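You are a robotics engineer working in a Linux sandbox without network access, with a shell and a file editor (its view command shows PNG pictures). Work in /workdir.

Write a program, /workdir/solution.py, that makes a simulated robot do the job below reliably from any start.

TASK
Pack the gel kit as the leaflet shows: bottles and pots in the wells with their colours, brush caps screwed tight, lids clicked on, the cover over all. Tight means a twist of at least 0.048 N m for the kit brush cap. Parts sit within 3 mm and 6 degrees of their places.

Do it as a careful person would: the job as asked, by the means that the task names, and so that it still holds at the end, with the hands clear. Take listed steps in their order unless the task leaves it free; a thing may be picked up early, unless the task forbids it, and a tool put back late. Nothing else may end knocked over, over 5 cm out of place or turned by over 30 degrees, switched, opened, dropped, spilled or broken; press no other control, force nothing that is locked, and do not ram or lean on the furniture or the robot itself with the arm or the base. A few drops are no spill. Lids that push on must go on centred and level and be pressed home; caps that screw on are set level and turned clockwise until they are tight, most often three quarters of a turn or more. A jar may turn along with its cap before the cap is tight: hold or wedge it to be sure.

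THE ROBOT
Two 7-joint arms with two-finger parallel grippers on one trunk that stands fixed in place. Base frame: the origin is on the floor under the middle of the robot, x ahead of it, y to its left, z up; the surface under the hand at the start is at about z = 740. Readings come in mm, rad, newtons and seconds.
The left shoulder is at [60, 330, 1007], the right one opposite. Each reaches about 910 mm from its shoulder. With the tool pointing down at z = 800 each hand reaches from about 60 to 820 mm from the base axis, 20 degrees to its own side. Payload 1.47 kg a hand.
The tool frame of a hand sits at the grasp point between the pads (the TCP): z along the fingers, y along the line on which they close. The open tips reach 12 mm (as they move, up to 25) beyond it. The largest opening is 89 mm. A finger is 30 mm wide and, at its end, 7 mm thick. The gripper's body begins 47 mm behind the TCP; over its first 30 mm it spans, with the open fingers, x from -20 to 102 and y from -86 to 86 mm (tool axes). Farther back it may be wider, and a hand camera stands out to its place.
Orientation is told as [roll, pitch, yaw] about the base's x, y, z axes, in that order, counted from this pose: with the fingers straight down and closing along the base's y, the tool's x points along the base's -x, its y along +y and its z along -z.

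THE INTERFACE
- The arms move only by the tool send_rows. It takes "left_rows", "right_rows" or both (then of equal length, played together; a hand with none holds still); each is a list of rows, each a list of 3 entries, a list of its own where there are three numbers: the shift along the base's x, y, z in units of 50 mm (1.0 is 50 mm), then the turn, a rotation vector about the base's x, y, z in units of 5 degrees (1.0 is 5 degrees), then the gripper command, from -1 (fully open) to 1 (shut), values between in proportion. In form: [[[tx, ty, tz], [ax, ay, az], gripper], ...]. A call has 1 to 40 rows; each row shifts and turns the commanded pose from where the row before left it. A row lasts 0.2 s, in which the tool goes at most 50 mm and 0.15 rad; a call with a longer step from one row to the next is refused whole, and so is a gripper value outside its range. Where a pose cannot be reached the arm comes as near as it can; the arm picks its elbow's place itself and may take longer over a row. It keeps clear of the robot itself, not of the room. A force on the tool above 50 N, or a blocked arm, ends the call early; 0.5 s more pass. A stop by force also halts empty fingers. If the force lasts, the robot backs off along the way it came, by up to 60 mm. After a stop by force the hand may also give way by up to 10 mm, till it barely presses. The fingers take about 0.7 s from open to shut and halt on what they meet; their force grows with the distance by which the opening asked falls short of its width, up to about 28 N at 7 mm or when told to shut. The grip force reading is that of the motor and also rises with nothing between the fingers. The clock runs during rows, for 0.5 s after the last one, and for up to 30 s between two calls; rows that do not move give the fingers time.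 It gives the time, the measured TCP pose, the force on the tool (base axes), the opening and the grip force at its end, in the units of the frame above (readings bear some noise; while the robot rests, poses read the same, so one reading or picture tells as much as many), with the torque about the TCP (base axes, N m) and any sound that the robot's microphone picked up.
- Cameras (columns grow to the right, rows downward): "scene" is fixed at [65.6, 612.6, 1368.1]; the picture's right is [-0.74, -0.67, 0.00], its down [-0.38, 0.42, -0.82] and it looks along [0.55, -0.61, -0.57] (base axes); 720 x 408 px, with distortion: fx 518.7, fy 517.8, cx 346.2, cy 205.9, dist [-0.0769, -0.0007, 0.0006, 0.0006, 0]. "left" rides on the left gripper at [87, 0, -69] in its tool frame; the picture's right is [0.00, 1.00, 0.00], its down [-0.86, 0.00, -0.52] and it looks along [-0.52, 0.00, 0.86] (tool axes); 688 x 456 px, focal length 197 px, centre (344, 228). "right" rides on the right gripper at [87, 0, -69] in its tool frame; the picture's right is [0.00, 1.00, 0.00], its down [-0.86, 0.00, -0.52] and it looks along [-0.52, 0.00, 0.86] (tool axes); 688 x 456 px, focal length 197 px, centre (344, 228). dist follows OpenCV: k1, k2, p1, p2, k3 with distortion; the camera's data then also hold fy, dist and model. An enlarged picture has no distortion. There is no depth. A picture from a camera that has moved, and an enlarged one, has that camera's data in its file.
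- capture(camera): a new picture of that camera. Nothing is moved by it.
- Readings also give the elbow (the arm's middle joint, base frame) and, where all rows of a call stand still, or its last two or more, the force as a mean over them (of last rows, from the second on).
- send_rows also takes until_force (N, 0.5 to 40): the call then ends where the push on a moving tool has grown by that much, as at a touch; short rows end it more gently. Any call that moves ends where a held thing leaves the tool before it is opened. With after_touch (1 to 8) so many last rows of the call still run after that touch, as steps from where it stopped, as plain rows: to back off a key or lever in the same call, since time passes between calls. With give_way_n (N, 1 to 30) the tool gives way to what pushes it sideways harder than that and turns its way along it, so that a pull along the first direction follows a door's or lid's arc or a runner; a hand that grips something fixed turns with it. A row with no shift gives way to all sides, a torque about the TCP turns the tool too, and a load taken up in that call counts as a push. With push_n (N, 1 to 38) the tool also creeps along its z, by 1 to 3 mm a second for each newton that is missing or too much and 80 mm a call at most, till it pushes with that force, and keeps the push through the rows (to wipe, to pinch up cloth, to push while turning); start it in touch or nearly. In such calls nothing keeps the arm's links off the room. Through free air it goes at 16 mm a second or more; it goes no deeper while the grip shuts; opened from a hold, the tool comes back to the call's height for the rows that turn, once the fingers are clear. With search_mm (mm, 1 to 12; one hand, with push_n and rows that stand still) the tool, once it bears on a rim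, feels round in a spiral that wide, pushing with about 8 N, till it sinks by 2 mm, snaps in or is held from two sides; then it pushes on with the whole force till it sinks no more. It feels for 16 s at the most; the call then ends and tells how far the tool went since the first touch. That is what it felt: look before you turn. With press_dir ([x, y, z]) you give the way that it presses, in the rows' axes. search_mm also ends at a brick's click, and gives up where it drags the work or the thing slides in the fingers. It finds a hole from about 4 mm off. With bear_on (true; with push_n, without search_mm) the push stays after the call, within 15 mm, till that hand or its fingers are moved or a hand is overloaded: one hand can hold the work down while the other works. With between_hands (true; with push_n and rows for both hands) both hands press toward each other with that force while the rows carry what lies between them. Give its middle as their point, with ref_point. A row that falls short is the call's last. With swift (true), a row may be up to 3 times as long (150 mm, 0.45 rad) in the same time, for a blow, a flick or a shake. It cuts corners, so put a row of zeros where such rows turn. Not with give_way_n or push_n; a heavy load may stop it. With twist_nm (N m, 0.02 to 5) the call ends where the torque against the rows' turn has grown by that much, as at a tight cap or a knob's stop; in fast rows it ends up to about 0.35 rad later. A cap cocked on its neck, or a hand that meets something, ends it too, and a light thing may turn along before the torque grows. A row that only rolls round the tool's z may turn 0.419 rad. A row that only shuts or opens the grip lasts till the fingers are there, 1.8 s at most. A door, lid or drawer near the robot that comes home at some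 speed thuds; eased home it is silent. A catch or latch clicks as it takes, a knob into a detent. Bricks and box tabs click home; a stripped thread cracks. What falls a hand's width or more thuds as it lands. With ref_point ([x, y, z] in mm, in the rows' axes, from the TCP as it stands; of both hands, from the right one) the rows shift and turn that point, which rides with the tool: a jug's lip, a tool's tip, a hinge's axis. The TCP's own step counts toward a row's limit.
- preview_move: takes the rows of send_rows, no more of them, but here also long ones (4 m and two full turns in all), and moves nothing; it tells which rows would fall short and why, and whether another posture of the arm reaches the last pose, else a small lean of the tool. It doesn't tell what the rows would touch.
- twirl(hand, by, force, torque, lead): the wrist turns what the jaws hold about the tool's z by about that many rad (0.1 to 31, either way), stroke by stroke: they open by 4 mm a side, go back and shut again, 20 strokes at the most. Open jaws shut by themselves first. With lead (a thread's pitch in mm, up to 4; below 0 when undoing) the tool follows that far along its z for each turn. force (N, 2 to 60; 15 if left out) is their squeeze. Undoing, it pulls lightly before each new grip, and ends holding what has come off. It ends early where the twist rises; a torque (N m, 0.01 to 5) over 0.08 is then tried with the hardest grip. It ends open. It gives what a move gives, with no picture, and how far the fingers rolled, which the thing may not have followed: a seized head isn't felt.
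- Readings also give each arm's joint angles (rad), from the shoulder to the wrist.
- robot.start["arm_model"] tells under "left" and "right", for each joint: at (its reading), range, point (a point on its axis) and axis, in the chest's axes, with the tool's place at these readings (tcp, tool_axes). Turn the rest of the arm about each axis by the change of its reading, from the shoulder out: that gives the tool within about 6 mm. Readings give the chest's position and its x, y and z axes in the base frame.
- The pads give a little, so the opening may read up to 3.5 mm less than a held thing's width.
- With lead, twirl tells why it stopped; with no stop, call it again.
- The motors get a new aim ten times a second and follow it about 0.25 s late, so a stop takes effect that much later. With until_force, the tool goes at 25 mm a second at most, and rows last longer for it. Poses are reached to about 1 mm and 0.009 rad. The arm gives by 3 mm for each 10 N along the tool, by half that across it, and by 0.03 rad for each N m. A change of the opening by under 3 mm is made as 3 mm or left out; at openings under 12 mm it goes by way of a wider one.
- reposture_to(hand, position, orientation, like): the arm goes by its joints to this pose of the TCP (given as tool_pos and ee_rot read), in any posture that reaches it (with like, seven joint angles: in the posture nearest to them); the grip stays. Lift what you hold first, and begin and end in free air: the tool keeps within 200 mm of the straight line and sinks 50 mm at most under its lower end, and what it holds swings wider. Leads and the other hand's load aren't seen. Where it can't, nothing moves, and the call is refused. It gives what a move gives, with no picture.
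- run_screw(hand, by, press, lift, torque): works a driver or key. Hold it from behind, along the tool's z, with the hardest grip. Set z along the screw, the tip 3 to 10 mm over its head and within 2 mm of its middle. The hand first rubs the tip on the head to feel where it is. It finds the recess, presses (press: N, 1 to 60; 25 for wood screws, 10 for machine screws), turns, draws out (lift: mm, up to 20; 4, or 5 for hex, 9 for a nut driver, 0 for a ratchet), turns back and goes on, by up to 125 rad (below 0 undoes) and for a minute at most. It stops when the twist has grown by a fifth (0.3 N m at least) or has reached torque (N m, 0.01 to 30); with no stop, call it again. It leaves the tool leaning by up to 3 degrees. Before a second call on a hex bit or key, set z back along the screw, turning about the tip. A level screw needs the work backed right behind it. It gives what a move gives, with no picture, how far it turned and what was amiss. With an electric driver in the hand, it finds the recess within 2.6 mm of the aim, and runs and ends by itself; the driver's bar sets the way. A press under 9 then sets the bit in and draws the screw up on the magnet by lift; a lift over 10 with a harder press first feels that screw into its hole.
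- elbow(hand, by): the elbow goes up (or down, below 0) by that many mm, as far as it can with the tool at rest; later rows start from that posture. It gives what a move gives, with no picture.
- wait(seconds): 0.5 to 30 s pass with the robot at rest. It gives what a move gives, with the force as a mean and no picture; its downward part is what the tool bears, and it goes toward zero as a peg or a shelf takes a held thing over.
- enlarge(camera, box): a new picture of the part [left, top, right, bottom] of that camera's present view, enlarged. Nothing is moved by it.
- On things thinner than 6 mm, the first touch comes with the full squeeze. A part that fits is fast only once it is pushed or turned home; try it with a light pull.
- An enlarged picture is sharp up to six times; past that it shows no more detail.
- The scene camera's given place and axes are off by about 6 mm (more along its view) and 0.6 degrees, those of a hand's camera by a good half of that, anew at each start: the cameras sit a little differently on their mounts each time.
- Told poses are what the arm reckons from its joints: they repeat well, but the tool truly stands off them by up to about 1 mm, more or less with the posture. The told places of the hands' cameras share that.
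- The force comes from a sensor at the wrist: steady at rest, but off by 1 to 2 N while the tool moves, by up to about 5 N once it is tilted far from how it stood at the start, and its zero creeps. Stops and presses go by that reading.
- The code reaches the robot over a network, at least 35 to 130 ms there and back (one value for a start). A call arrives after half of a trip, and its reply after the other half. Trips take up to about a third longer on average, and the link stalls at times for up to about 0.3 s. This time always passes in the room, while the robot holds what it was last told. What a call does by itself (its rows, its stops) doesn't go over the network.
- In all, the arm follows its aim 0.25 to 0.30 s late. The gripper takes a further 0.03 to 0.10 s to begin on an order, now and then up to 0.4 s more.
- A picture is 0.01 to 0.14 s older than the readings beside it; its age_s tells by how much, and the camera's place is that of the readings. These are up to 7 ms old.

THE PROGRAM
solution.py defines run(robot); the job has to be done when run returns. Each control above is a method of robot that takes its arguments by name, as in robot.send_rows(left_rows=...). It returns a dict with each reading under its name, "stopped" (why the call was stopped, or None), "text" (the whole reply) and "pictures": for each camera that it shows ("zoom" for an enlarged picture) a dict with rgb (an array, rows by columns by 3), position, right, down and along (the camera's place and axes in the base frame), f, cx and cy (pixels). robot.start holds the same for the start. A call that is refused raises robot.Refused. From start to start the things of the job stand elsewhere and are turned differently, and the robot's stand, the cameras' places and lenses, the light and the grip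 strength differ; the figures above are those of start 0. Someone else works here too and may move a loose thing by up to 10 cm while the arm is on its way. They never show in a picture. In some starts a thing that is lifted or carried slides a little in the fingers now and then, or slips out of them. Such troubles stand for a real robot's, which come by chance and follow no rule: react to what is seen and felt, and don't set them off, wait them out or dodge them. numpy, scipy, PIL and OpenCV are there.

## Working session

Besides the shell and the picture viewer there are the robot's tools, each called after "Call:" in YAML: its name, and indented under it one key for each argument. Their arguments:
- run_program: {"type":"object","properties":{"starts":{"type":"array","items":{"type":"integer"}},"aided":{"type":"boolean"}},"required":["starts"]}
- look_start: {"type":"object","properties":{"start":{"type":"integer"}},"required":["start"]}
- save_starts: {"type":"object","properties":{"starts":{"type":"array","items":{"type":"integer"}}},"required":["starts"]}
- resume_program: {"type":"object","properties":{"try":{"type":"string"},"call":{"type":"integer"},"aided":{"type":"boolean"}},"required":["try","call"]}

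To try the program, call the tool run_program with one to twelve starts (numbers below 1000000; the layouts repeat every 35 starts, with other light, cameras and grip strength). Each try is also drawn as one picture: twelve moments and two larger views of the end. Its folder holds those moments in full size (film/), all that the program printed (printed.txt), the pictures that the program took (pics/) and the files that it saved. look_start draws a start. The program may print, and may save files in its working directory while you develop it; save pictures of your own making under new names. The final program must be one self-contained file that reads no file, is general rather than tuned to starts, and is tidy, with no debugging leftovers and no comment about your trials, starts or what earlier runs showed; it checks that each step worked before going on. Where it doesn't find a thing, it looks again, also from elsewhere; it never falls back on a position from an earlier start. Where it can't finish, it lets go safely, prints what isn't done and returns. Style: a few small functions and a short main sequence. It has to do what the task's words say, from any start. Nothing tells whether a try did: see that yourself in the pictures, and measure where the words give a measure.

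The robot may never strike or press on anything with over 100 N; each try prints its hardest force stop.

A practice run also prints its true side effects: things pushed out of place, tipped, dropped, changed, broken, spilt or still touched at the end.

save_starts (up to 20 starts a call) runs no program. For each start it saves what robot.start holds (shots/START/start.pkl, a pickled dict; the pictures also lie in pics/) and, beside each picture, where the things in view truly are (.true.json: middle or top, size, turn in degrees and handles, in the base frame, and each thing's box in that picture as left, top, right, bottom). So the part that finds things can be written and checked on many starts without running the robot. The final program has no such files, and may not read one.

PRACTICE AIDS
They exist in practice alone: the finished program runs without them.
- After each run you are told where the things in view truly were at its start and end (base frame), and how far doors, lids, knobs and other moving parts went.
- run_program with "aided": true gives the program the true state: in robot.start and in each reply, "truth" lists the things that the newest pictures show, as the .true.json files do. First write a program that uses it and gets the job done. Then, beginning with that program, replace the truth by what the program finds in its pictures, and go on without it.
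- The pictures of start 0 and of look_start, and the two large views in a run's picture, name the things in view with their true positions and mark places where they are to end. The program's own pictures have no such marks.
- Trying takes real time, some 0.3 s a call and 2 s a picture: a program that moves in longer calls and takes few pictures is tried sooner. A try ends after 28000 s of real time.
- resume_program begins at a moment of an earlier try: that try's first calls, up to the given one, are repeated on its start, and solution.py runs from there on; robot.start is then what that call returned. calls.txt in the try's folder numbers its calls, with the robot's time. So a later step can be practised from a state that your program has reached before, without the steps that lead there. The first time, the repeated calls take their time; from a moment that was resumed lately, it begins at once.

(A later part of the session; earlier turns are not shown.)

```bash
cd /workdir; cat src/a_*.py src/b_*.py src/c_*.py
```

```text
"""Packs the gel kit with two arms, using the hand cameras and the wrist force sensors.

Lengths are in mm and angles in degrees. A pose is a 4 x 4 matrix in the base frame.
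"""
from collections import Counter
from contextlib import suppress
from copy import copy
from dataclasses import dataclass, field, replace
from functools import lru_cache
from itertools import chain, islice, product

import cv2
import numpy as np
from numpy.linalg import inv, norm
from scipy.spatial.transform import Rotation

TABLE = 740.0
WELL_FLOOR = 12.0
TRAY_TOP = 26.6


class Setback(Exception):
    """A step did not work out and has to be planned anew."""


# ---------------------------------------------------------------- poses

def pose(at=(0, 0, 0), roll=0.0, pitch=0.0, yaw=0.0):
    (a, b, c), (d, e, f) = (wave(np.radians([roll, pitch, yaw])) for wave in (np.cos, np.sin))
    return np.array([[c * b, c * e * d - f * a, c * e * a + f * d, at[0]],
                     [f * b, f * e * d + c * a, f * e * a - c * d, at[1]],
                     [-e, b * d, b * a, at[2]],
                     [0, 0, 0, 1]])


def apply(frame, points):
    return np.asarray(points, float) @ frame[:3, :3].T + frame[:3, 3]


def shifted(frame, by):
    return pose(by) @ frame


def raised(frame, by):
    return shifted(frame, (0, 0, by))


def moved(frame, by, turn):
    """The frame shifted, and turned about its own origin by a rotation vector in base axes."""
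    result = shifted(frame, by)
    result[:3, :3] = cv2.Rodrigues(np.radians(np.asarray(turn, float)))[0] @ frame[:3, :3]
    return result


def difference(start, end):
    """The shift and the rotation vector that lead from one pose to another."""
    turn = Rotation.from_matrix(end[:3, :3] @ start[:3, :3].T).as_rotvec(degrees=True)
    return end[:3, 3] - start[:3, 3], turn


def first(option):
    return option[0]


def heading(vector):
    return np.degrees(np.arctan2(vector[1], vector[0]))


def grid(*axes):
    return np.stack(np.meshgrid(*axes, indexing="ij"), -1).reshape(-1, len(axes)).astype(float)


def spaced(low, high, step):
    return np.linspace(low, high, int(np.ceil((high - low) / step)) + 1)


# ---------------------------------------------------------------- shapes

def ring(length, width, radius, z, centre=(0, 0)):
    """The corners of a level rectangle with rounded corners, counter-clockwise."""
    steps = 9 if radius > 6 else 4
    angle = np.radians(grid([0, 90, 180, 270], np.linspace(0, 90, steps)))
    quarter = np.sign([np.cos(angle[:, 0] + 0.8), np.sin(angle[:, 0] + 0.8)]).T
    flat = quarter * [length / 2 - radius, width / 2 - radius] + centre
    flat += radius * np.c_[np.cos(angle.sum(1)), np.sin(angle.sum(1))]
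    return np.c_[flat, np.full(len(flat), z)]


def walk(loop, step):
    """Evenly spaced points along a closed line, and its direction at each."""
    legs = np.roll(loop, -1, 0) - loop
    lengths = norm(legs, axis=1)
    ends = np.cumsum(lengths)
    marks = np.arange(step / 2, ends[-1], step)
    leg = np.searchsorted(ends, marks)
    ways = legs[leg] / lengths[leg, None]
    return loop[leg] + ways * (marks - ends[leg] + lengths[leg])[:, None], ways


class Prism:
    """An upright prism with rounded corners and bevelled rims; a cylinder is one too."""

    def __init__(self, length, width, radius, bottom, top, bevel=0.0, top_bevel=0.0, centre=(0, 0)):
        self.middle = np.array([*centre, (bottom + top) / 2])
        self.half = np.array([length, width, top - bottom]) / 2
        self.radius = radius
        levels = [(bevel, bottom), (0, bottom + bevel), (0, top - top_bevel), (top_bevel, top)]
        rings = [ring(length - 2 * inset, width - 2 * inset, max(radius - inset, 0), z, centre) for inset, z in levels]
        self.corners = np.unique(np.vstack(rings).round(3), axis=0)
        self.wall, self.face = rings[1], rings[3]

    def distance(self, points):
        """How far each point lies outside; negative inside."""
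        out = np.abs(points - self.middle) - self.half
        x, y = out[..., 0] + self.radius, out[..., 1] + self.radius
        side = np.hypot(x.clip(0), y.clip(0)) + np.maximum(x, y).clip(None, 0) - self.radius
        return np.hypot(side.clip(0), out[..., 2].clip(0)) + np.maximum(side, out[..., 2]).clip(None, 0)

    def blocks(self, points, eye):
        """Whether the box around the prism stands between each point and the eye."""
        ways = eye - points + 1e-9
        near, far = ((self.middle + side * self.half - points) / ways for side in (-1, 1))
        return np.minimum(near, far).max(1).clip(0.005) < np.maximum(near, far).min(1).clip(None, 1)

    def skin(self):
        """Points spread over the surface."""
        step = max(4.0, norm(self.half) / 14)
        low, high = self.middle - self.half, self.middle + self.half
        rim = walk(self.wall, step)[0]
        sides = [np.c_[rim[:, :2], np.full(len(rim), z)] for z in spaced(low[2], high[2], step)]
        ends = grid(spaced(low[0], high[0], step), spaced(low[1], high[1], step), [low[2], high[2]])
        return np.vstack(sides + [ends[self.distance(ends) < 0.1]])


def cylinder(diameter, *rest):
    return Prism(diameter, diameter, diameter / 2, *rest)


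# ---------------------------------------------------------------- the kit

@dataclass(eq=False)
class Grip:
    """Where the pads may hold a part, in its own frame.

    The tips stay by the margin above the ledge, a height on the part; the width gives a little when squeezed.
    The fingers open by the spare width, and the part sits at least so far aside from the pads' middle.
    """
    axis: np.ndarray
    width: float
    middle: tuple
    half: tuple
    cost: float = 0.0
    ledge: float = 0.0
    margin: float = 2.4
    give: float = 3.6
    skews: tuple = (0,)
    spare: float = 12.0
    aside: float = 0.0


@dataclass(eq=False)
class Kind:
    """A shape, the ways it can rest (each with the span of yaw that looks different), its symmetries and grips."""
    pieces: list
    stances: list
    twins: list = field(default_factory=list)
    grips: list = field(default_factory=list)
    unseen: list = field(default_factory=list)
    rims: list = field(default_factory=list)
    fineness: int = 11

    def __post_init__(self):
        self.skin = np.vstack([piece.skin() for piece in self.pieces + self.unseen])
        self.size = norm(self.pieces[0].half)

    def foot(self, where):
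        """The height of the lowest point in that pose."""
        return (where[..., 2, :3] @ self.skin.T).min(-1) + where[..., 2, 3]


@dataclass(eq=False)
class Thing:
    kind: Kind
    colour: str
    pose: np.ndarray = None
    seat: "Seat" = None
    label_known: bool = False

    @property
    def sort(self):
        return self.kind, self.colour

    @property
    def middle(self):
        return apply(self.pose, self.kind.pieces[0].middle)


@dataclass(eq=False)
class Seat:
    """A place in the tray's frame; a part sinks by the depth to get there, and may stop short by the play."""
    name: str
    kind: Kind
    colour: str
    pose: np.ndarray
    depth: float = TRAY_TOP - WELL_FLOOR
    play: float = 7.0

    @property
    def sort(self):
        return self.kind, self.colour

    def filled(self, tray):
        """A part as it would sit here."""
        return Thing(self.kind, self.colour, tray.pose @ self.pose, self)


def turns(count):
    return [pose(yaw=360 * step / count) for step in range(count)]


def grips(count, *spec, **options):
    return [Grip(turn[:3, 1], *spec, **options) for turn in turns(count)]


def lying(height):
    return pose((0, 0, height), pitch=90)


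def inverted(height):
    return pose((0, 0, height), pitch=180)


UPRIGHT = pose()
BOTTLE = Kind([Prism(25.7, 25.7, 5, 0, 29.7, 0.6, 1.3), cylinder(11.2, 29.7, 40)],
              [(UPRIGHT, 90), (lying(13), 360)], turns(1), grips(4, 26, (0, 0, 19), (6, 6, 8)),
              rims=[ring(8.2, 8.2, 4.1, 39.3), ring(24.6, 24.6, 4.5, 29.5)])
CAP = Kind([cylinder(17.1, 0, 34, 0, 0.8), cylinder(4.4, -14, 0), cylinder(4.8, -25, -14, 1.2)],
           [(lying(8.6), 360), (inverted(34), 0)], turns(24),
           grips(24, 17.1, (0, 0, 19), (2, 2, 13), skews=(0, -20, 20, -40, 40)))
POT = Kind([cylinder(31.8, 0, 24, 1, 1), cylinder(27.8, 24, 30, 0, 1)],
           [(UPRIGHT, 0), (lying(15.9), 360), (inverted(30), 0)], turns(24), grips(24, 31.8, (0, 0, 17), (2, 2, 6.5)))
LID = Kind([cylinder(34, 0, 11, 0, 1)],
           [(UPRIGHT, 0), (lying(17), 360), (inverted(11), 0)], turns(24), grips(24, 34, (0, 0, 5), (2, 2, 5)))
BLOCK = Kind([Prism(24, 24, 1, -27.3, 27.3)], [(pose((0, 0, 27.3)), 90), (lying(12), 180)],
             [turn @ flip for turn in turns(4) for flip in (UPRIGHT, inverted(0))],
             grips(4, 24, (0, 0, 0), (6, 6, 25), give=6.8))
BOARD = Kind([Prism(80, 26, 5.5, -2, 2)],
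             [(pose((0, 0, height), roll=roll), 180) for height, roll in ((17, 90), (13, 90), (2, 0), (14, 0))],
             [turn @ flip for turn in turns(2) for flip in (UPRIGHT, inverted(0))],
             [Grip(np.array([0, 0, side]), 4, (0, 0, 0), (9, 12, 0), give=2.5) for side in (1, -1)]
             + [Grip(np.array([side, 0, 0]), 80, (0, edge, 0), (0, 3, 1.5), cost=6, margin=0.3)
                for side, edge in product((1, -1), (5, -5))], fineness=32)
COVER = Kind([Prism(50, 12, 2, 76, 92, 0, 1)], [(UPRIGHT, 180)], turns(2),
             grips(2, 12, (0, 0, 84), (12, 0, 7), ledge=76)
             + [Grip(np.array([side, 0, 0]), 50, (0, 0, 84), (0, 4, 7), cost=4, ledge=76) for side in (1, -1)],
             [Prism(204, 134, 0, 0, 76)])
RACK = Kind([Prism(212, 40, 3, 0, 12)], [(UPRIGHT, 180)])
REST = Kind([Prism(170, 44, 3, 0, 32)], [(UPRIGHT, 180)])
LEAFLET = Kind([Prism(297, 420, 0, -2, 0, centre=(148.5, 0))], [(pose((0, 0, 2), pitch=-60), 360)],
               unseen=[Prism(170, 420, 0, -130, -2, centre=(85, 0))])
TRAY = Kind([Prism(126, 196, 5, WELL_FLOOR, TRAY_TOP)], [(UPRIGHT, 360)], unseen=[Prism(140, 210, 5, 0, WELL_FLOOR)])

BOTTLE_WELLS = {"red": (40, 72), "pink": (40, 24), "purple": (40, -24), "teal": (40, -72)}
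POT_WELLS = {"gold": (-6, 72), "silver": (-6, 24), "blue": (-6, -24)}
BLOCK_WELL = (-6, -72)
SLOTS = {"left": (-48, 47), "right": (-48, -47)}
WELLS = [Prism(*size, WELL_FLOOR, TRAY_TOP, centre=at) for size, places in (
    ((27.3, 27.3, 0), BOTTLE_WELLS.values()), ((33.2, 33.2, 16.6), POT_WELLS.values()),
    ((25.4, 25.4, 0), [BLOCK_WELL]), ((5.3, 81.4, 0), SLOTS.values())) for at in places]
HOLES = [well.face for well in WELLS]
TRAY_EDGES = [np.vstack(part) for part in zip(*(walk(loop, 4) for loop in HOLES + [TRAY.pieces[0].face[::-1]]))]

BOTTLE_SEATS = [Seat(f"{colour} bottle", BOTTLE, colour, pose((*at, WELL_FLOOR))) for colour, at in BOTTLE_WELLS.items()]
CAP_SEATS = [Seat(f"cap on the {colour} bottle", CAP, "white", pose((*at, 46.5)), 31, 2.6)
             for colour, at in BOTTLE_WELLS.items()]
POT_SEATS = [Seat(f"{colour} pot", POT, colour, pose((*at, WELL_FLOOR))) for colour, at in POT_WELLS.items()]
LID_SEATS = [Seat(f"lid on the {colour} pot", LID, "black", pose((*at, 36.5)), 6, 3.8) for colour, at in POT_WELLS.items()]
TOOL_SEATS = [Seat(f"{side} emery board", BOARD, "rose", pose((*at, WELL_FLOOR + 13), roll=90, yaw=90))
              for side, at in SLOTS.items()] + [Seat("buffing block", BLOCK, "peach", pose((*BLOCK_WELL, WELL_FLOOR + 27.3)))]
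COVER_SEATS = [Seat("cover", COVER, "gold", pose((0, 0, WELL_FLOOR), yaw=90))]
SEATS = BOTTLE_SEATS + CAP_SEATS + POT_SEATS + LID_SEATS + TOOL_SEATS + COVER_SEATS
FIXTURES = [(RACK, "wood"), (REST, "wood")]
MATES = [{RACK, BOARD}, {BOTTLE, CAP}, {POT, LID}]

# Each colour is a stretch of (log red/green, log blue/green), counted from the tray's top, and a tolerance.
COLOURS = {
    "red": ((0.8, 0.12), (2.2, 0.2), 0.16), "pink": ((0.42, 0.26), (0.66, 0.37), 0.07),
    "purple": ((0.29, 0.54), (0.52, 1.05), 0.12), "teal": ((-0.4, 0.12), (-1.9, 0.14), 0.12),
    "blue": ((-0.2, 0.57), (-0.7, 0.86), 0.15), "gold": ((0.2, -0.45), (0.21, -1.1), 0.12),
    "peach": ((0.15, -0.06), (0.28, -0.13), 0.045), "wood": ((0.16, -0.22), (0.24, -0.31), 0.06),
    "rose": ((0.24, 0.2), (0.33, 0.19), 0.05), "paper": ((-0.04, 0.06), (0.02, 0.05), 0.05),
    "silver": ((-0.07, 0.15), (0.01, 0.13), 0.045), "white": ((-0.06, 0.13), (0.02, 0.07), 0.05),
    "black": ((-0.06, 0.14), (0.02, 0.12), 0.055), "ivory": ((-0.01, -0.01), (0.01, 0.01), 0.05),
}
BRIGHTNESS = {"black": (-9, -0.45), "silver": (-0.8, 9), "white": (-0.5, 9), "paper": (-0.6, 9)}


# ---------------------------------------------------------------- pictures

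class View:
    """One picture, the camera that took it, and the solids that may hide things in it."""

    def __init__(self, picture, mount_error=np.eye(4), white=(0, 0), solids=()):
        axes = np.c_[picture["right"], picture["down"], picture["along"]]
        self.told = pose(picture["position"])
        self.told[:3, :3] = Rotation.from_matrix(axes).as_matrix()
        self.camera = self.told @ mount_error
        self.eye = self.camera[:3, 3]
        self.focal, self.centre = picture["f"], np.array([picture["cx"], picture["cy"]]) - 0.5
        self.image = cv2.GaussianBlur(picture["rgb"].astype("f4"), (0, 0), 1.0)
        self.white, self.solids, self.maps = white, list(solids), {}

    def pixels(self, points):
        local = apply(inv(self.camera), points)
        return local[..., :2] / local[..., 2:].clip(1) * self.focal + self.centre

    def point_at(self, pixel, z):
        ray = self.camera[:3, :3] @ np.append((pixel - self.centre) / self.focal, 1)
        return self.eye + ray * (z - self.eye[2]) / min(ray[2], -0.05)

    def scale(self, point):
        """Pixels per mm at that point."""
        return self.focal / max(apply(inv(self.camera), point)[2], 20)

    def shows(self, points, solids=()):
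        pixels = self.pixels(points)
        seen = ((pixels > 3) & (pixels < np.array(self.image.shape[1::-1]) - 4)).all(1)
        for frame, prism in self.solids + list(solids) if seen.any() else ():
            back = inv(frame)
            seen &= ~prism.blocks(apply(back, points), apply(back, self.eye))
        return seen

    def tint(self):
        """Per pixel of the halved picture: log red/green, log blue/green and log brightness against the usual one."""
        if "tint" not in self.maps:
            red, green, blue = np.log(self.image[::2, ::2] + 4).transpose(2, 0, 1)
            light = (red + green + blue) / 3
            self.maps["tint"] = red - green, blue - green, light - np.percentile(light[::2, ::2], 60)
        return self.maps["tint"]

    def likeness(self, colour):
        """Per pixel of the halved picture, from 0 to 1, how well it has that colour."""
        if colour not in self.maps:
            start, end, tolerance = COLOURS[colour]
            red, blue, light = self.tint()
            red, blue = red - float(self.white[0] + start[0]), blue - float(self.white[1] + start[1])
            x, y = end[0] - start[0], end[1] - start[1]
            along = ((red * x + blue * y) / (x * x + y * y)).clip(0, 1)
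            darkest, lightest = BRIGHTNESS.get(colour, (-9, 9))
            miss = np.hypot(red - along * x, blue - along * y) / tolerance + abs(light - light.clip(darkest, lightest)) * 5
            self.maps[colour] = 1 / (1 + miss ** 4)
        return self.maps[colour]

    def edges(self, level):
        """Per pixel of the picture shrunk by 2 ** level and for eight directions, from 0 to 255, how clear an edge it is."""
        if level not in self.maps:
            small = cv2.resize(self.image, None, fx=0.5 ** level, fy=0.5 ** level, interpolation=cv2.INTER_AREA)
            small = np.log(cv2.GaussianBlur(small, (0, 0), 0.6) + 25)
            small += 1.5 * (small - small.mean(2, keepdims=True))
            right, down = (cv2.Sobel(small, -1, x, 1 - x, scale=1 / 8) for x in (1, 0))
            across = np.stack([norm(right * float(np.cos(a)) + down * float(np.sin(a)), axis=2)
                               for a in np.arange(8) * np.pi / 8], -1)
            across = (across - np.roll(across, 4, 2)).clip(0)
            across = (across - cv2.GaussianBlur(across, (0, 0), 3)).clip(0)
            self.maps[level] = (255 * cv2.GaussianBlur(np.tanh(across / 0.02), (0, 0), 0.7)).astype("u1")
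        return self.maps[level]

    def overlook(self, loops):
        """Blanks the edges along these closed lines."""
        for level in range(5):
            lines = [((self.pixels(loop) + 0.5) / 2 ** level * 16 - 8).astype("i4") for loop in loops]
            mask = np.ones(self.edges(level).shape[:2], "u1")
            self.edges(level)[:] *= cv2.polylines(mask, lines, True, 0, max(7 >> level, 3), shift=4)[..., None]


def sample(image, pixels):
    pixels = np.atleast_2d(pixels).astype("f4").reshape(len(pixels), -1, 2)
    return cv2.remap(image, pixels, None, cv2.INTER_LINEAR, borderMode=cv2.BORDER_REPLICATE)


def solids_of(things):
    return [(thing.pose, piece) for thing in things for piece in thing.kind.pieces]


def outline(view, kind, where):
    """Points, in the thing's own frame, on the edges that the view should show, and the edges' directions."""
    if kind is TRAY:
        return TRAY_EDGES
    eye, found = apply(inv(where), view.eye), []
    loops = [piece.corners[cv2.convexHull(view.pixels(apply(where, piece.corners)).astype("f4"), returnPoints=False)[:, 0]]
             for piece in kind.pieces]
    for loop in loops + [rim for rim in kind.rims if eye[2] > rim[0, 2] + 10]:
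        points, ways = walk(loop, kind.size / kind.fineness)
        free = np.ones(len(points), bool)
        for piece in kind.pieces:
            if piece.distance(loop).max() > 0.1:
                free &= ~piece.blocks(points, eye)
        found.append((points[free], ways[free]))
    return [np.vstack(part) for part in zip(*found)]


def normals(view, where, points, ways):
    along = view.pixels(apply(where, points + 0.1 * ways)) - view.pixels(apply(where, points))
    return along[:, ::-1] * [-1, 1] / (norm(along, axis=1, keepdims=True) + 1e-9)


def search(views, thing, guesses, reach, step, solids=(), plane=np.eye(3)[:2]):
    """Slides each guessed pose about in the plane. Gives the best match of outline and colour: (score, pose)."""
    kind, best = thing.kind, (0.0, guesses[0])
    offsets = grid(*[np.arange(-(reach // step), reach // step + 1) * step] * len(plane)) @ plane
    body = kind.pieces[0]
    for guess in guesses:
        total, weight = np.zeros(len(offsets)), 0.4
        for view in views:
            points, ways = outline(view, kind, guess)
            seen = view.shows(apply(guess, points), solids)
            if seen.mean() < 0.4:
                continue
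            points, ways = points[seen], ways[seen]
            normal = normals(view, guess, points, ways)
            direction = np.rint(np.arctan2(normal[:, 1], normal[:, 0]) * 8 / np.pi).astype(int) % 8
            level = int(np.clip(np.rint(np.log2(step * view.scale(guess[:3, 3]) / 1.7)), 0, 4))
            edges = view.edges(level)
            at = ((view.pixels(apply(guess, points) + offsets[:, None]) + 0.5) / 2 ** level).astype(int)
            at = at.clip(0, np.array(edges.shape[1::-1]) - 1)
            rarity = (np.bincount(direction)[direction] + len(direction) / 16) ** -0.5
            edge = edges[at[..., 1], at[..., 0], direction] @ (rarity / rarity.sum() / 255)
            rim = points[body.distance(points) < 0.1][::2] - body.middle
            inner, outer = (sample(view.likeness(thing.colour), view.pixels(
                apply(guess, body.middle + np.vstack([rim * share for share in shares] + [[0, 0, 0]])) + offsets[:, None]
            ) / 2).mean(1) for shares in ((0.4, 0.8), (1.35,)))
            total += seen.mean() * edge * (0.25 + 0.75 * (inner * 1.3).clip(0, 1)) * (1 - 0.5 * outer)
            weight += seen.mean()
        if total.max() / weight > best[0]:
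            best = total.max() / weight, shifted(guess, offsets[total.argmax()])
    return best


def match_edges(view, kind, where, reach, solids):
    """The outline's points that have an edge nearby, that edge's pixels and normals, and how many were looked for."""
    points, ways = outline(view, kind, where)
    seen = view.shows(apply(where, points), solids)
    points, ways = points[seen], ways[seen]
    if not len(points):
        return points, points[:, :2], points[:, :2], 0
    pixels, normal = view.pixels(apply(where, points)), normals(view, where, points, ways)
    steps = np.arange(-reach - 1.5, reach + 1.6, 0.5)
    lines = pixels[:, None] + steps[:, None] * normal[:, None]
    profile = sum(sample(view.image, lines + side * normal[:, None, ::-1] * [1, -1]) for side in (-2, 0, 2)) / 3
    slope = profile[:, 2:] - profile[:, :-2]
    slope = slope.sum(2).clip(0) / 1.7 if kind is TRAY else norm(slope, axis=2)
    before, here, after, steps = slope[:, :-2], slope[:, 1:-1], slope[:, 2:], steps[2:-2]
    merit = (here >= after) * (here > before) * (here > 1.5) * np.sqrt(here) * np.exp(-0.5 * (steps / reach) ** 2)
    pick = np.arange(len(points)), merit.argmax(1)
    offset = steps[pick[1]] + 0.25 * (before - after)[pick] / (before - 2 * here + after)[pick].clip(None, -1e-6)
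    found = merit[pick] > 0
    return points[found], (pixels + offset[:, None] * normal)[found], normal[found], len(points)


def refine(views, kind, place, spread, reach, solids=()):
    """Fits the parameters of place(view, parameters), a pose, so that the outline lies on the pictures' edges.

    The spread tells how far from zero each is expected, the reach how many pixels off an edge may be.
    Gives the parameters and the share of the outline that found its edge.
    """
    spread, values = np.array(spread, float), np.zeros(len(spread))
    for span in [*np.geomspace(max(reach, 3), 2.5, 3 + int(reach / 5)), 2.5]:
        matches = [match_edges(view, kind, place(view, values), span, solids) for view in views]

        def misses(trial):
            return np.concatenate([((view.pixels(apply(place(view, trial), points)) - hits) * normal).sum(1)
                                   for view, (points, hits, normal, _) in zip(views, matches)])

        miss = misses(values)
        slopes = np.stack([misses(values + nudge) - miss for nudge in 0.01 * np.eye(len(values))], 1) / 0.01
        change = np.zeros(len(values))
        for _ in range(5):
            weighted = slopes.T * 0.2 / (1 + ((miss + slopes @ change) / (span / 2.5)) ** 2) ** 2
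            change = -np.linalg.solve(weighted @ slopes + np.diag(spread ** -2), weighted @ miss + values / spread ** 2)
        values = values + change
    return values, (abs(misses(values)) < 1.5).sum() / max(sum(match[3] for match in matches), 15)


def adjust(views, kind, guess, spread, reach, solids=(), axes=np.eye(3)):
    """Refines a pose by shifts along and turns about the given axes; the reach is in mm. Gives (share, pose)."""
    centre = pose(kind.pieces[0].middle)

    def place(_, values):
        return moved(guess @ centre, axes @ values[:3], axes @ values[3:]) @ inv(centre)

    reach *= max(view.scale(guess[:3, 3]) for view in views)
    values, share = refine(views, kind, place, np.clip(spread, 1e-3, None), reach, solids)
    return share, place(None, values)


def spot_tray(view, step=3):
    """The tray's rough pose, by matching its pattern of wells with the picture seen from above: (score, pose)."""
    def detail(image):
        return cv2.GaussianBlur(image, (0, 0), 0.7) - cv2.GaussianBlur(image, (0, 0), 4)

    places = grid(np.arange(150, 1000, step), np.arange(-500, 500, step), [TABLE + TRAY_TOP])
    places = places.reshape(len(np.unique(places[:, 0])), -1, 3)
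    above = detail(np.log(sample(view.image[..., 1], view.pixels(places)) + 15))
    best, half = (0.0, None), 114 // step
    for yaw in range(-180, 180, 4):
        pattern = np.full((2 * half + 1,) * 2, 0.6, "f4")
        for loop, shade in [(TRAY.unseen[0].face, 0), (TRAY.pieces[0].face, 1)] + [(hole, 0.2) for hole in HOLES]:
            corners = (apply(pose(yaw=yaw), loop)[:, 1::-1] / step + half) * 16
            cv2.fillConvexPoly(pattern, corners.astype("i4"), shade, shift=4)
        _, score, _, (column, row) = cv2.minMaxLoc(cv2.matchTemplate(above, detail(pattern), cv2.TM_CCOEFF_NORMED))
        if score > best[0]:
            best = score, pose((*places[row + half, column + half, :2], TABLE), yaw=yaw)
    return best


def blobs(views, thing, z):
    """Places at that height where the pictures show a patch of the thing's colour, the clearest first."""
    found = []
    for view in views:
        size = np.sort(thing.kind.pieces[0].half)[1:].mean() * view.scale(view.point_at(view.centre, z)) / 4
        likeness = cv2.resize(view.likeness(thing.colour), None, fx=0.5, fy=0.5, interpolation=cv2.INTER_AREA)
        patch = cv2.GaussianBlur(likeness, (0, 0), 0.6 * size) - 0.7 * cv2.GaussianBlur(likeness, (0, 0), 1.5 * size)
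        peaks = (patch == cv2.dilate(patch, np.ones((5, 5)))) & (patch > 0.05)
        found += [(patch[row, column], view.point_at(np.array([column, row]) * 4 + 1.5, z))
                  for row, column in np.argwhere(peaks)]
    places = []
    for _, place in sorted(found, key=lambda blob: -blob[0]):
        if all(norm(place - other) > 0.5 * thing.kind.size for other in places):
            places.append(place)
    return places
```

```bash
cd /workdir; cat src/d_*.py src/e_*.py src/g_*.py
```

```text
# ---------------------------------------------------------------- the hands

DOWN = pose(pitch=180)
MOUNT = pose((86.62, 0, -69.97), pitch=-31.1) @ pose(yaw=90)
WIDE_OPEN = 88.7
HOME_JOINTS = [-0.45, -1.07, -0.15, 2.75, 0.0, 1.13, -0.5]
UPPER_ARM, FOREARM, WRIST_OFFSET, WRIST_HEIGHT = 297.7, 351.1, 76, 247
HAND_BODY = [Prism(50, 86, 5, -80, -47), Prism(86, 96, 30, -220, -77), Prism(34, 56, 3, -128, -62, centre=(-41, 0)),
             Prism(49, 40, 3, -103, -52, centre=(86.5, 0)), Prism(90, 40, 3, -135, -80, centre=(65, 0)),
             cylinder(242, -295, -200)]


def tool_pose(at, pitch, yaw):
    """The hand pointing down; a positive pitch lifts the camera's side."""
    return pose(at, 0, pitch, yaw) @ DOWN


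def fingertip(opening):
    """How far the tips stand beyond the TCP."""
    return np.sqrt(55 ** 2 - (opening / 2 - 9) ** 2) - 29.6


@lru_cache(None)
def fingers(opening):
    """The pads, the fingers behind them and their links."""
    tip, inner = fingertip(opening), min(opening, 34) / 2
    parts = [(30, opening / 2, opening / 2 + 7.5, tip - 20, tip), (30, opening / 2, opening / 2 + 14, tip - 48, tip - 20),
             (24, inner, opening / 2 + 42, -100, tip - 48)]
    return [Prism(width, far - near, 0, back, front, centre=(0, side * (near + far) / 2))
            for width, near, far, back, front in parts for side in (1, -1)]


class Hand:
    """One arm with its gripper and camera. The load is the thing it holds, the hold that thing's pose in the tool frame."""

    def __init__(self, robot, side):
        self.robot, self.side, self.sign = robot, side, 1 if side == "left" else -1
        self.shoulder = np.array([60, 330 * self.sign, 1007.0])
        self.home = tool_pose((300, 450 * self.sign, 1020), 20, 180)
        self.opening, self.heard = WIDE_OPEN, ""
        self.load, self.hold = None, None
        self.mount_error, self.bias, self.white, self.awkward = np.eye(4), np.zeros(3), (0, 0), []
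        self.read(robot.start)

    def read(self, reply):
        told = {name: reply[f"{self.side}_{name}"] for name in ("tool_pos", "ee_rot", "finger_gap", "joint angles")}
        self.pose = pose(told["tool_pos"] + self.bias, *np.degrees(told["ee_rot"])) @ DOWN
        self.gap, self.joints = told["finger_gap"], np.array(told["joint angles"])
        self.force, self.torque = (np.array(reply[f"{self.side}_{name}"]) for name in ("force", "torque"))
        self.heard += "".join(line for line in reply.get("text", "").splitlines() if line.startswith("heard"))

    def bearing(self, point):
        return heading((point - self.shoulder).T)

    def angles(self, tool):
        """Roll, pitch and yaw, the yaw on the turn of the wrist that has the camera pointing away from the shoulder."""
        x, y, z = (tool[..., 2, :3] * [-1, 1, -1]).T
        bearing = self.bearing(tool[..., :3, 3])
        return heading((z, y)), heading((np.hypot(y, z), -x)), bearing + (heading(-tool[..., :3, 0].T) - bearing) % 360

    def wrist(self, tool):
        """The wrist's place, counted from the shoulder."""
        along = tool[..., :3, 2]
        back = tool[..., :3, 3] - WRIST_HEIGHT * along - self.shoulder
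        across = back - (back * along).sum(-1, keepdims=True) * along
        return back - WRIST_OFFSET * across / (norm(across, axis=-1, keepdims=True) + 1e-6)

    def slack(self, tool):
        """How much farther the arm could stretch."""
        return UPPER_ARM + FOREARM - norm(self.wrist(tool), axis=-1)

    def bend(self, tool):
        """From 0 to 1, how far the tool is from the forearm's line and from the side where the wrist flips over."""
        wrist, (x, y, z) = self.wrist(tool).T, tool[..., :3, 2].T
        span, yaw = norm(wrist, axis=0), np.radians(heading(wrist))
        at_wrist = np.arccos(np.clip((FOREARM ** 2 + span ** 2 - UPPER_ARM ** 2) / (2 * FOREARM * span), -1, 1))
        droop = at_wrist - np.arcsin(wrist[2] / span) + np.radians(13)
        ahead, aside = x * np.cos(yaw) + y * np.sin(yaw), y * np.cos(yaw) - x * np.sin(yaw)
        return np.hypot(aside, np.minimum(ahead * np.sin(droop) + z * np.cos(droop), 0))

    def strain(self, tool):
        """How uneasy a pose, or each of a stack of poses, is for this arm; infinite where it can't be taken."""
        roll, pitch, yaw = self.angles(tool)
        place, slack = tool[..., :3, 3], self.slack(tool)
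        twist = yaw - self.bearing(place) - 180
        possible = (8 < slack) & (slack < 480) & (abs(twist) < 145) & (abs(roll) < 15) & (-42 < pitch) & (pitch < 72)
        tight = [(slack - 380) / 30, (35 - slack) / 15, -place[..., 1] * self.sign / 120, (0.45 - self.bend(tool)) * 7]
        failed = sum((norm(place - other[:3, 3], axis=-1) < 90) & (norm((tool - other)[..., :3, :3], axis=(-2, -1)) < 0.6)
                     for other in self.awkward)
        ease = (twist / 100) ** 4 + abs(twist) / 200 + abs(pitch) / 20 + np.maximum(tight, 0).sum(0) + 3 * failed
        return ease + np.where(possible, 0, np.inf)

    def drawn_in(self, tool):
        """The pose brought toward the shoulder as far as the arm's reach demands."""
        inward = (self.shoulder - tool[:3, 3]) * [1, 1, 0]
        for _ in range(5):
            tool = shifted(tool, inward / norm(inward) * max(7 - self.slack(tool), 0))
        return tool

    def path(self, *stops):
        """Poses close enough for rows, from the first stop through the others."""
        marks = [np.r_[tool[:3, 3], self.angles(tool)] for tool in stops]
        poses = [stops[0]]
        for start, end in zip(marks, marks[1:]):
            count = int(max(norm((end - start)[:3]) / 28, norm((end - start)[3:]) / 7)) + 1
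            poses += [pose(mark[:3], *mark[3:]) @ DOWN for mark in np.linspace(start, end, count + 1)[1:]]
        return poses

    def rows(self, path):
        steps = [difference(start, end) for start, end in zip(path, path[1:])]
        return {f"{self.side}_rows": [[(by / 50).tolist(), (turn / 5).tolist(), float(1 - 2 * self.opening / WIDE_OPEN)]
                                      for by, turn in steps]}

    def can_follow(self, path):
        sparse = path[:-1:len(path) // 40 + 1] + path[-1:]
        return "fall short" not in self.robot.preview_move(**self.rows(sparse))["text"]

    def follow(self, path, **guard):
        """Moves along the path; tells whether it got to the end without being stopped."""
        for start in range(0, len(path) - 1, 40):
            reply = self.robot.send_rows(**self.rows(path[start:start + 41]), **guard)
            self.read(reply)
            if self.load and self.gap < self.opening + 1.2:
                self.load = None
                raise Setback("the part slipped out of the fingers")
            if reply["stopped"]:
                return False
        return True

    def go(self, *stops):
        if not self.follow(self.path(self.pose, *stops)):
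            raise Setback("the hand was stopped on its way")

    def lower(self, by, step=2.0, force=3.0):
        """Goes straight down until it touches something; tells whether it did."""
        return not self.follow([raised(self.pose, -depth) for depth in spaced(0, max(by, 0), step)], until_force=force)

    def push(self, rest, step):
        """Goes down by a small step, yielding to what pushes sideways. Gives the upward force beyond the one at rest."""
        x, y, _ = self.force - rest
        self.follow([self.pose, shifted(self.pose, (0.22 * x, 0.22 * y, -step))])
        return self.force[2] - rest[2]

    def grip(self, opening):
        self.load, self.opening = None, float(np.clip(opening, 0, WIDE_OPEN))
        self.follow([self.pose] * 2)

    def unwind(self):
        """Rolls the wrist away from its stop."""
        way = np.sign(self.robot.start["arm_model"][self.side]["axis"][6][2])
        self.follow([self.pose @ pose(yaw=yaw) for yaw in np.linspace(0, 0.8 * way * np.degrees(self.joints[6]), 21)])

    def view(self, target, half):
        """An enlarged picture that reaches about that far above and below the target."""
        whole = self.robot.start["pictures"][self.side]
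        size = np.array(whole["rgb"].shape[1::-1])
        x, y, depth = apply(inv(self.pose @ MOUNT @ self.mount_error), target)
        reach = np.clip(half * whole["f"] / max(depth, 20), size[1] / 12, size[1] / 2) * size / size[1]
        middle = np.clip(np.array([x, y]) / max(depth, 20) * whole["f"] + size / 2, reach, size - reach)
        box = [int(edge) for edge in np.rint(np.r_[middle - reach, middle + reach])]
        view = View(self.robot.enlarge(camera=self.side, box=box)["pictures"]["zoom"], self.mount_error, self.white)
        self.bias += 0.4 * difference(self.pose, view.told @ inv(MOUNT))[0]
        self.pose = view.told @ inv(MOUNT)
        view.solids = [(self.pose, piece) for piece in fingers(round(self.gap))]
        return view


# ---------------------------------------------------------------- getting about

CRUISE = TABLE + 110
MARGIN = 2.0


class Bench:
    """The hands and all that is known to stand on the table."""

    def __init__(self, robot):
        self.hands = [Hand(robot, "left"), Hand(robot, "right")]
        self.tray, self.leaflet = Thing(TRAY, "ivory"), Thing(LEAFLET, "paper")
        self.parts, self.done, self.screwed, self.sweeps = [], [], Counter(), 0

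    def things(self, *others):
        """All whose place is known, apart from the given ones."""
        return [thing for thing in [self.tray, self.leaflet, *self.parts] if thing.pose is not None and thing not in others]

    def obstacles(self, *others):
        return np.vstack([np.zeros((0, 3))] + [apply(thing.pose, thing.kind.skin) for thing in self.things(*others)])

    def move_tray(self, to):
        for part in self.parts:
            if part.seat:
                part.pose = to @ inv(self.tray.pose) @ part.pose
        self.tray.pose = to

    def floor(self, point):
        """The height of the tray's top or of the table at that place."""
        level = apply(inv(self.tray.pose), point) * [1, 1, 0] + TRAY.pieces[0].middle
        return TABLE + TRAY_TOP * (TRAY.pieces[0].distance(level) < 0)


def clearance(obstacles, frame, pieces):
    """The least distance from the pieces, set in that frame, to the obstacles and the table."""
    near = apply(inv(frame), obstacles[norm(obstacles - frame[:3, 3], axis=1) < 340])
    return min(min(piece.distance(near).min(initial=99), apply(frame, piece.corners)[:, 2].min() - TABLE + 1)
               for piece in pieces)


def hand_clearance(obstacles, tool, opening):
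    return clearance(obstacles, tool, fingers(round(opening)) + HAND_BODY)


def route(bench, hand, goal):
    """A free path to the goal: up, across and down again, drawn back toward the robot where need be."""
    obstacles = bench.obstacles(hand.load)
    carried = hand.load.kind.pieces + hand.load.kind.unseen if hand.load else []
    hanging = norm(apply(hand.hold, hand.load.kind.skin)[:, 2:], axis=1).max() if hand.load else 30

    def room(tool):
        return min([hand_clearance(obstacles, tool, hand.gap)] + [clearance(obstacles, tool @ hand.hold, [piece]) for piece in carried])

    least = min(8, room(hand.pose) - 1, room(goal) - 1)
    for back, higher in product((0, 100, 200), (0, 60, 140)):
        tops = [raised(tool, max(CRUISE + hanging + higher - tool[2, 3], 0)) for tool in (hand.pose, goal)]
        detour = [shifted(top, (-np.clip(top[0, 3] - 300, 0, back), 0, 0)) for top in tops if back]
        path = [hand.pose] + [hand.drawn_in(tool) for tool in hand.path(hand.pose, tops[0], *detour, tops[1], goal)[1:-1]] + [goal]
        if all(room(tool) > least for tool in path):
            return path
    raise Setback("there is no free way for the hand")


def park(bench, hand):
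    """Takes the empty hand to its home at the side, and sets the arm's joints right if they have wandered."""
    if norm(hand.pose - hand.home) > 10:
        hand.follow(route(bench, hand, hand.home))
    if abs(hand.joints - HOME_JOINTS).max() > 1.1:
        with suppress(hand.robot.Refused):
            hand.read(hand.robot.reposture_to(hand=hand.side, position=hand.home[:3, 3].tolist(), like=HOME_JOINTS,
                                              orientation=[0, np.radians(20), np.pi]))


def travel(bench, hand, goal, *onward):
    """Takes the hand to the goal, if it can go on from there through the other poses. The other hand stands aside."""
    park(bench, bench.hands[hand is bench.hands[0]])
    later = [hand.drawn_in(tool) for tool in hand.path(goal, *onward)[1:]]
    path = route(bench, hand, goal)
    reachable = hand.can_follow(path + later)
    if not reachable and not hand.load:
        park(bench, hand)
        path = route(bench, hand, goal)
        reachable = hand.can_follow(path + later)
    if not (reachable and hand.follow(path) and norm(hand.pose - goal) < 6):
        hand.awkward += [goal, *onward[-1:]]
        raise Setback("the arm can't get there")


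def easiest(bench, options, opening):
    """Of the options (hand, tool pose, cost), the easiest one that has room: (hand, tool pose)."""
    obstacles = bench.obstacles()
    for cost, hand, tool in sorted(((cost + hand.strain(tool), hand, tool) for hand, tool, cost in options), key=first):
        if cost < np.inf and hand_clearance(obstacles, tool, opening) > MARGIN:
            return hand, tool
    raise Setback("no hand has room there")


def look(bench, hands, target, eyes, half, twist=0):
    """A picture of the target, from the easiest of the eyes (counted from the target) or from as near to one as can be."""
    def options():
        for hand, eye, back, pitch, turn in product(hands, eyes, range(0, 300, 60), range(0, 51, 10), range(-90, 91, 30)):
            bearing = hand.bearing(target)
            tool = tool_pose((0, 0, 0), pitch, bearing + 180 + turn)
            tool[:3, 3] = target + eye - back * pose(yaw=bearing)[:3, 0] - apply(tool, MOUNT[:3, 3])
            x, y, depth = apply(inv(tool @ MOUNT), target)
            askew = np.hypot(heading((depth, x)) / 2, heading((depth, y)) + 16) / max(35 - heading((depth, half)), 6)
            if askew < 1.7:
                yield hand, tool, 1.5 * askew ** 2 + back / 25 + abs(turn - twist) / 30

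    hand, tool = easiest(bench, options(), WIDE_OPEN)
    travel(bench, hand, tool)
    if hand.opening < WIDE_OPEN:
        hand.grip(WIDE_OPEN)
    return hand.view(target, half)


# ---------------------------------------------------------------- planning

PITCHES = (-35, -30, -20, -10, 0, 10, 20, 30, 35, 40, 45, 50, 55, 60)
PAD_SPOTS = grid(np.arange(-14, 15, 2), [0], np.arange(-14, 22))


@dataclass(eq=False)
class Plan:
    """A way to move a part: the grasp in the part's frame, the part's pose in the shut hand, and where it goes."""
    cost: float
    hand: Hand = None
    part: Thing = None
    grip: Grip = None
    grasp: np.ndarray = None
    hold: np.ndarray = None
    opening: float = 0.0
    seat: Seat = None
    goal: np.ndarray = None


def price(plan):
    return plan.cost


def hover(kind):
    """How far above its place a part is approached from."""
    return 100 if kind is COVER else 55


def pad_cover(grip, where, tool):
    """For each spot of the pads that could lie on the grip's middle, the share of the grip that the pads then cover."""
    zone = grid(*[np.linspace(-1, 1, 9 if half > 3 else 3) if half else [0] for half in grip.half])
    weights = 1 - (zone ** 2).sum(1) / 5
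    x, _, z = ((zone * grip.half) @ where[:3, :3].T @ tool[:3, :3]).T
    across, _, deep = PAD_SPOTS.T
    covered = (abs(x + across[:, None]) < 14.5) & (abs(deep[:, None] - z - 18) < 17.5)
    share = covered @ weights / weights.sum() - 0.003 * abs(across) - 0.002 * abs(deep - 10)
    return share * (across * grip.aside >= grip.aside ** 2)


def keeps_off(bench, kind, grip, places, tools):
    """For each pose and each spot of the pads, whether the fingertips stay clear of what the part stands on."""
    middles, ups = tools[:, :3, 3], tools[:, 2, :3]
    floors = np.maximum(bench.floor(middles), kind.foot(places) + grip.ledge)
    return ups @ (PAD_SPOTS * [-1, 0, 1]).T > (floors + grip.margin + 15 * abs(ups[:, 0]) - middles[:, 2])[:, None]


def proposals(bench, part, goals, choices):
    """Plans that the arms can reach, for goals (seat, pose, cost) and the chosen grips; room is not yet asked for."""
    kind, back = part.kind, inv(part.pose)
    places, extras = (np.array([goal[column] for goal in goals]) for column in (1, 2))
    for grip in [grip for grip in choices if abs(part.pose[2, :3] @ grip.axis) < 0.15]:
        axis, middle = part.pose[:3, :3] @ grip.axis, apply(part.pose, grip.middle)
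        for pitch in PITCHES:
            level = tool_pose(middle, pitch, heading(axis) - 90)
            aligned = moved(level, (0, 0, 0), np.degrees(np.cross(level[:3, 1], axis)))
            placed = places @ back @ aligned
            able = np.flatnonzero((placed[:, 2, 2] < -0.3) & (abs(placed[:, 2, 1]) < 0.2))
            merits = (pad_cover(grip, part.pose, aligned) * keeps_off(bench, kind, grip, part.pose[None], aligned[None])
                      * keeps_off(bench, kind, grip, places[able], placed[able]))
            spots = np.tile(pose(), (len(able), 1, 1))
            spots[:, :3, 3] = PAD_SPOTS[merits.argmax(1)] * [-1, 0, 1] - [0, 0, fingertip(grip.width)]
            costs = extras[able] + grip.cost + np.where(merits.max(1) > 0.15, 3 * (1 - merits.max(1)), np.inf)
            holds = inv(back @ aligned @ spots)
            for hand, skew in product(bench.hands, grip.skews if len(able) else ()):
                grasps = moved(aligned, (0, 0, 0), (0, 0, skew)) @ spots
                totals = costs + abs(skew) / 4 + sum(hand.strain(raised(tools, hover(kind)))
                                                     for tools in (grasps, placed[able] @ spots))
                opening = min(grip.width + grip.spare + 1.1 * abs(skew), WIDE_OPEN)
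                yield from (Plan(totals[row], hand, part, grip, back @ grasps[row], holds[row], opening, *goals[able[row]][:2])
                            for row in np.flatnonzero(totals < np.inf))


def released(grip):
    return min(grip.width + 9, WIDE_OPEN)


def best_plan(bench, part, goals, ignore=None, choices=None):
    """The cheapest plan that has room at both ends; its cost is infinite if there is none."""
    obstacles, best, known = bench.obstacles(part, ignore), Plan(np.inf), {}

    def crowding(tool, opening):
        key = tool.round(1).tobytes(), opening
        if key not in known:
            room = hand_clearance(obstacles, tool, opening)
            known[key] = max(8 - room, 0) / 3 if room > MARGIN else np.inf
        return known[key]

    for plan in sorted(proposals(bench, part, goals, choices or part.kind.grips) if goals else (), key=price):
        if plan.cost >= best.cost:
            break
        plan.cost += crowding(part.pose @ plan.grasp, plan.opening)
        if plan.cost < best.cost:
            plan.cost += crowding(plan.goal @ inv(plan.hold), released(plan.grip))
            best = min(best, plan, key=price)
    return best


def seat_goals(bench, seats, cost=0):
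    return [(seat, bench.tray.pose @ seat.pose @ twin, cost) for seat in seats for twin in seat.kind.twins]


def free_spots(bench, part, count=4):
    """Clear places on the table, among the other things and near the robot, where the part can be set down."""
    others = np.array([thing.middle[:2] for thing in bench.things(bench.leaflet)], "f4")
    hull, obstacles = cv2.convexHull(others), bench.obstacles(part)[:, :2]
    size = norm(part.kind.skin[:, :2], axis=1).max()

    def drawback(spot):
        room = norm(obstacles - spot, axis=1).min() - size
        outside = max(-cv2.pointPolygonTest(hull, tuple(spot), True), 0)
        return norm((spot - [450, 0]) * [1, 0.4]) + 8 * outside + 4 * max(75 - room, 0) if room > 35 else np.inf

    chosen = []
    for cost, *spot in sorted((drawback(spot), *spot) for spot in grid(np.arange(300, 750, 25), np.arange(-450, 451, 25))):
        if cost < np.inf and len(chosen) < count and all(norm(other - spot) > 90 for other in chosen):
            chosen.append(np.array(spot))
    return chosen


def rests(bench, part):
    """Ways to set the part down, as seats; one list for each free spot."""
    stances = [(stance, span) for stance, span in part.kind.stances if part.kind.foot(stance) < 1]
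    places = [pose(yaw=yaw) @ pose(apply(stance, part.kind.pieces[0].middle) * [-1, -1, 0]) @ stance
              for stance, span in stances for yaw in range(0, 360 if span else 1, 30)]
    return [[Seat("", part.kind, part.colour, inv(bench.tray.pose) @ pose((*spot, TABLE)) @ place, 0) for place in places]
            for spot in free_spots(bench, part)]


def direct_plan(bench, part, seat, ignore=None):
    """The best plan straight to the seat. A leaning part, or a bottle whose label has not been seen, has none."""
    if 0.05 < abs(part.pose[2, 2]) < 0.998 or part.kind is BOTTLE and not part.label_known:
        return Plan(np.inf)
    return best_plan(bench, part, seat_goals(bench, [seat]), ignore)


def detours(bench, part, seat):
    """Goals on free spots, each with the cost of going on from there to the seat in one move or in two."""
    goals = []
    for spot in rests(bench, part):
        there = {rest: replace(part, pose=bench.tray.pose @ rest.pose) for rest in spot}
        onward = {rest: 20 if part.kind is BOTTLE and not part.label_known and rest.pose[2, 2] > 0.9
                  else direct_plan(bench, there[rest], seat, part).cost + 2 for rest in spot}
        near = [goal for rest in spot if onward[rest] < np.inf for goal in seat_goals(bench, [rest], onward[rest])]
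        goals += near + [goal for rest in spot if onward[rest] == np.inf
                         for goal in seat_goals(bench, [rest], best_plan(bench, there[rest], near, part).cost + 8)]
    return goals


def makeshifts(kind):
    """Grips for tight places: by the ends, with the pads' edges and with the fingers barely open."""
    low, high = kind.skin[:, 2].min(), kind.skin[:, 2].max()
    ends = [Grip(np.array([0, 0, side]), high - low, (0, 0, (low + high) / 2), (3, 3, 0), 3, give=7) for side in (1, -1)]
    return [replace(grip, aside=aside, spare=spare, cost=grip.cost + abs(aside) / 4 + (12 - spare) / 3)
            for grip, aside, spare in product(kind.grips + ends, (0, -10, 10), (12, 5))]


def shift_plan(bench, part, ignore=None):
    """The cheapest plan that gets the part to a free spot, any way up."""
    goals = seat_goals(bench, chain(*rests(bench, part)[:2]))
    plan = best_plan(bench, part, goals, ignore)
    return plan if plan.hand else best_plan(bench, part, goals, ignore, makeshifts(part.kind))


def ways_out(bench, part):
    """Plans for a part that is hemmed in: to get it out, or else a loose neighbour that is in the way."""
    yield shift_plan(bench, part)
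    loose = [other for other in bench.parts if other is not part and other.kind.grips and not other.seat]
    for other in sorted(loose, key=lambda other: norm(other.middle - part.middle) - other.kind.size)[:3]:
        if shift_plan(bench, part, other).hand:
            yield shift_plan(bench, other)


def gets_shut_in(bench, part):
    """Whether the parts that go into the tray before this one would keep the hands from it."""
    turn = max(index for index, seat in enumerate(SEATS) if seat.sort == part.sort)
    later = copy(bench)
    later.parts = [seat.filled(bench.tray) for seat in SEATS[:turn]] + [other for other in bench.parts if other.sort in FIXTURES]
    return not best_plan(later, part, seat_goals(bench, chain(*rests(bench, part)[:1]))).hand


def precautions(bench):
    """Plans that bring forward, while the tray is still empty, what could not be reached later."""
    for part in bench.parts if not bench.done else ():
        if part.kind in (CAP, POT, LID, BLOCK) and gets_shut_in(bench, part):
            yield shift_plan(bench, part)


def plan_for(bench, parts, seat):
    """The best plan that takes one of the parts to the seat or, failing that, prepares for it."""
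    plans = [Plan(np.inf)] + [direct_plan(bench, part, seat) for part in parts]
    if parts and min(plans, key=price).cost > 14:
        goals = detours(bench, parts[0], seat)
        plans += [best_plan(bench, part, goals) for part in parts]
    for plan in chain(precautions(bench), [min(plans, key=price)], *(ways_out(bench, part) for part in parts)):
        if plan.hand:
            return plan
    raise Setback("no part for it is in sight and in reach")
```

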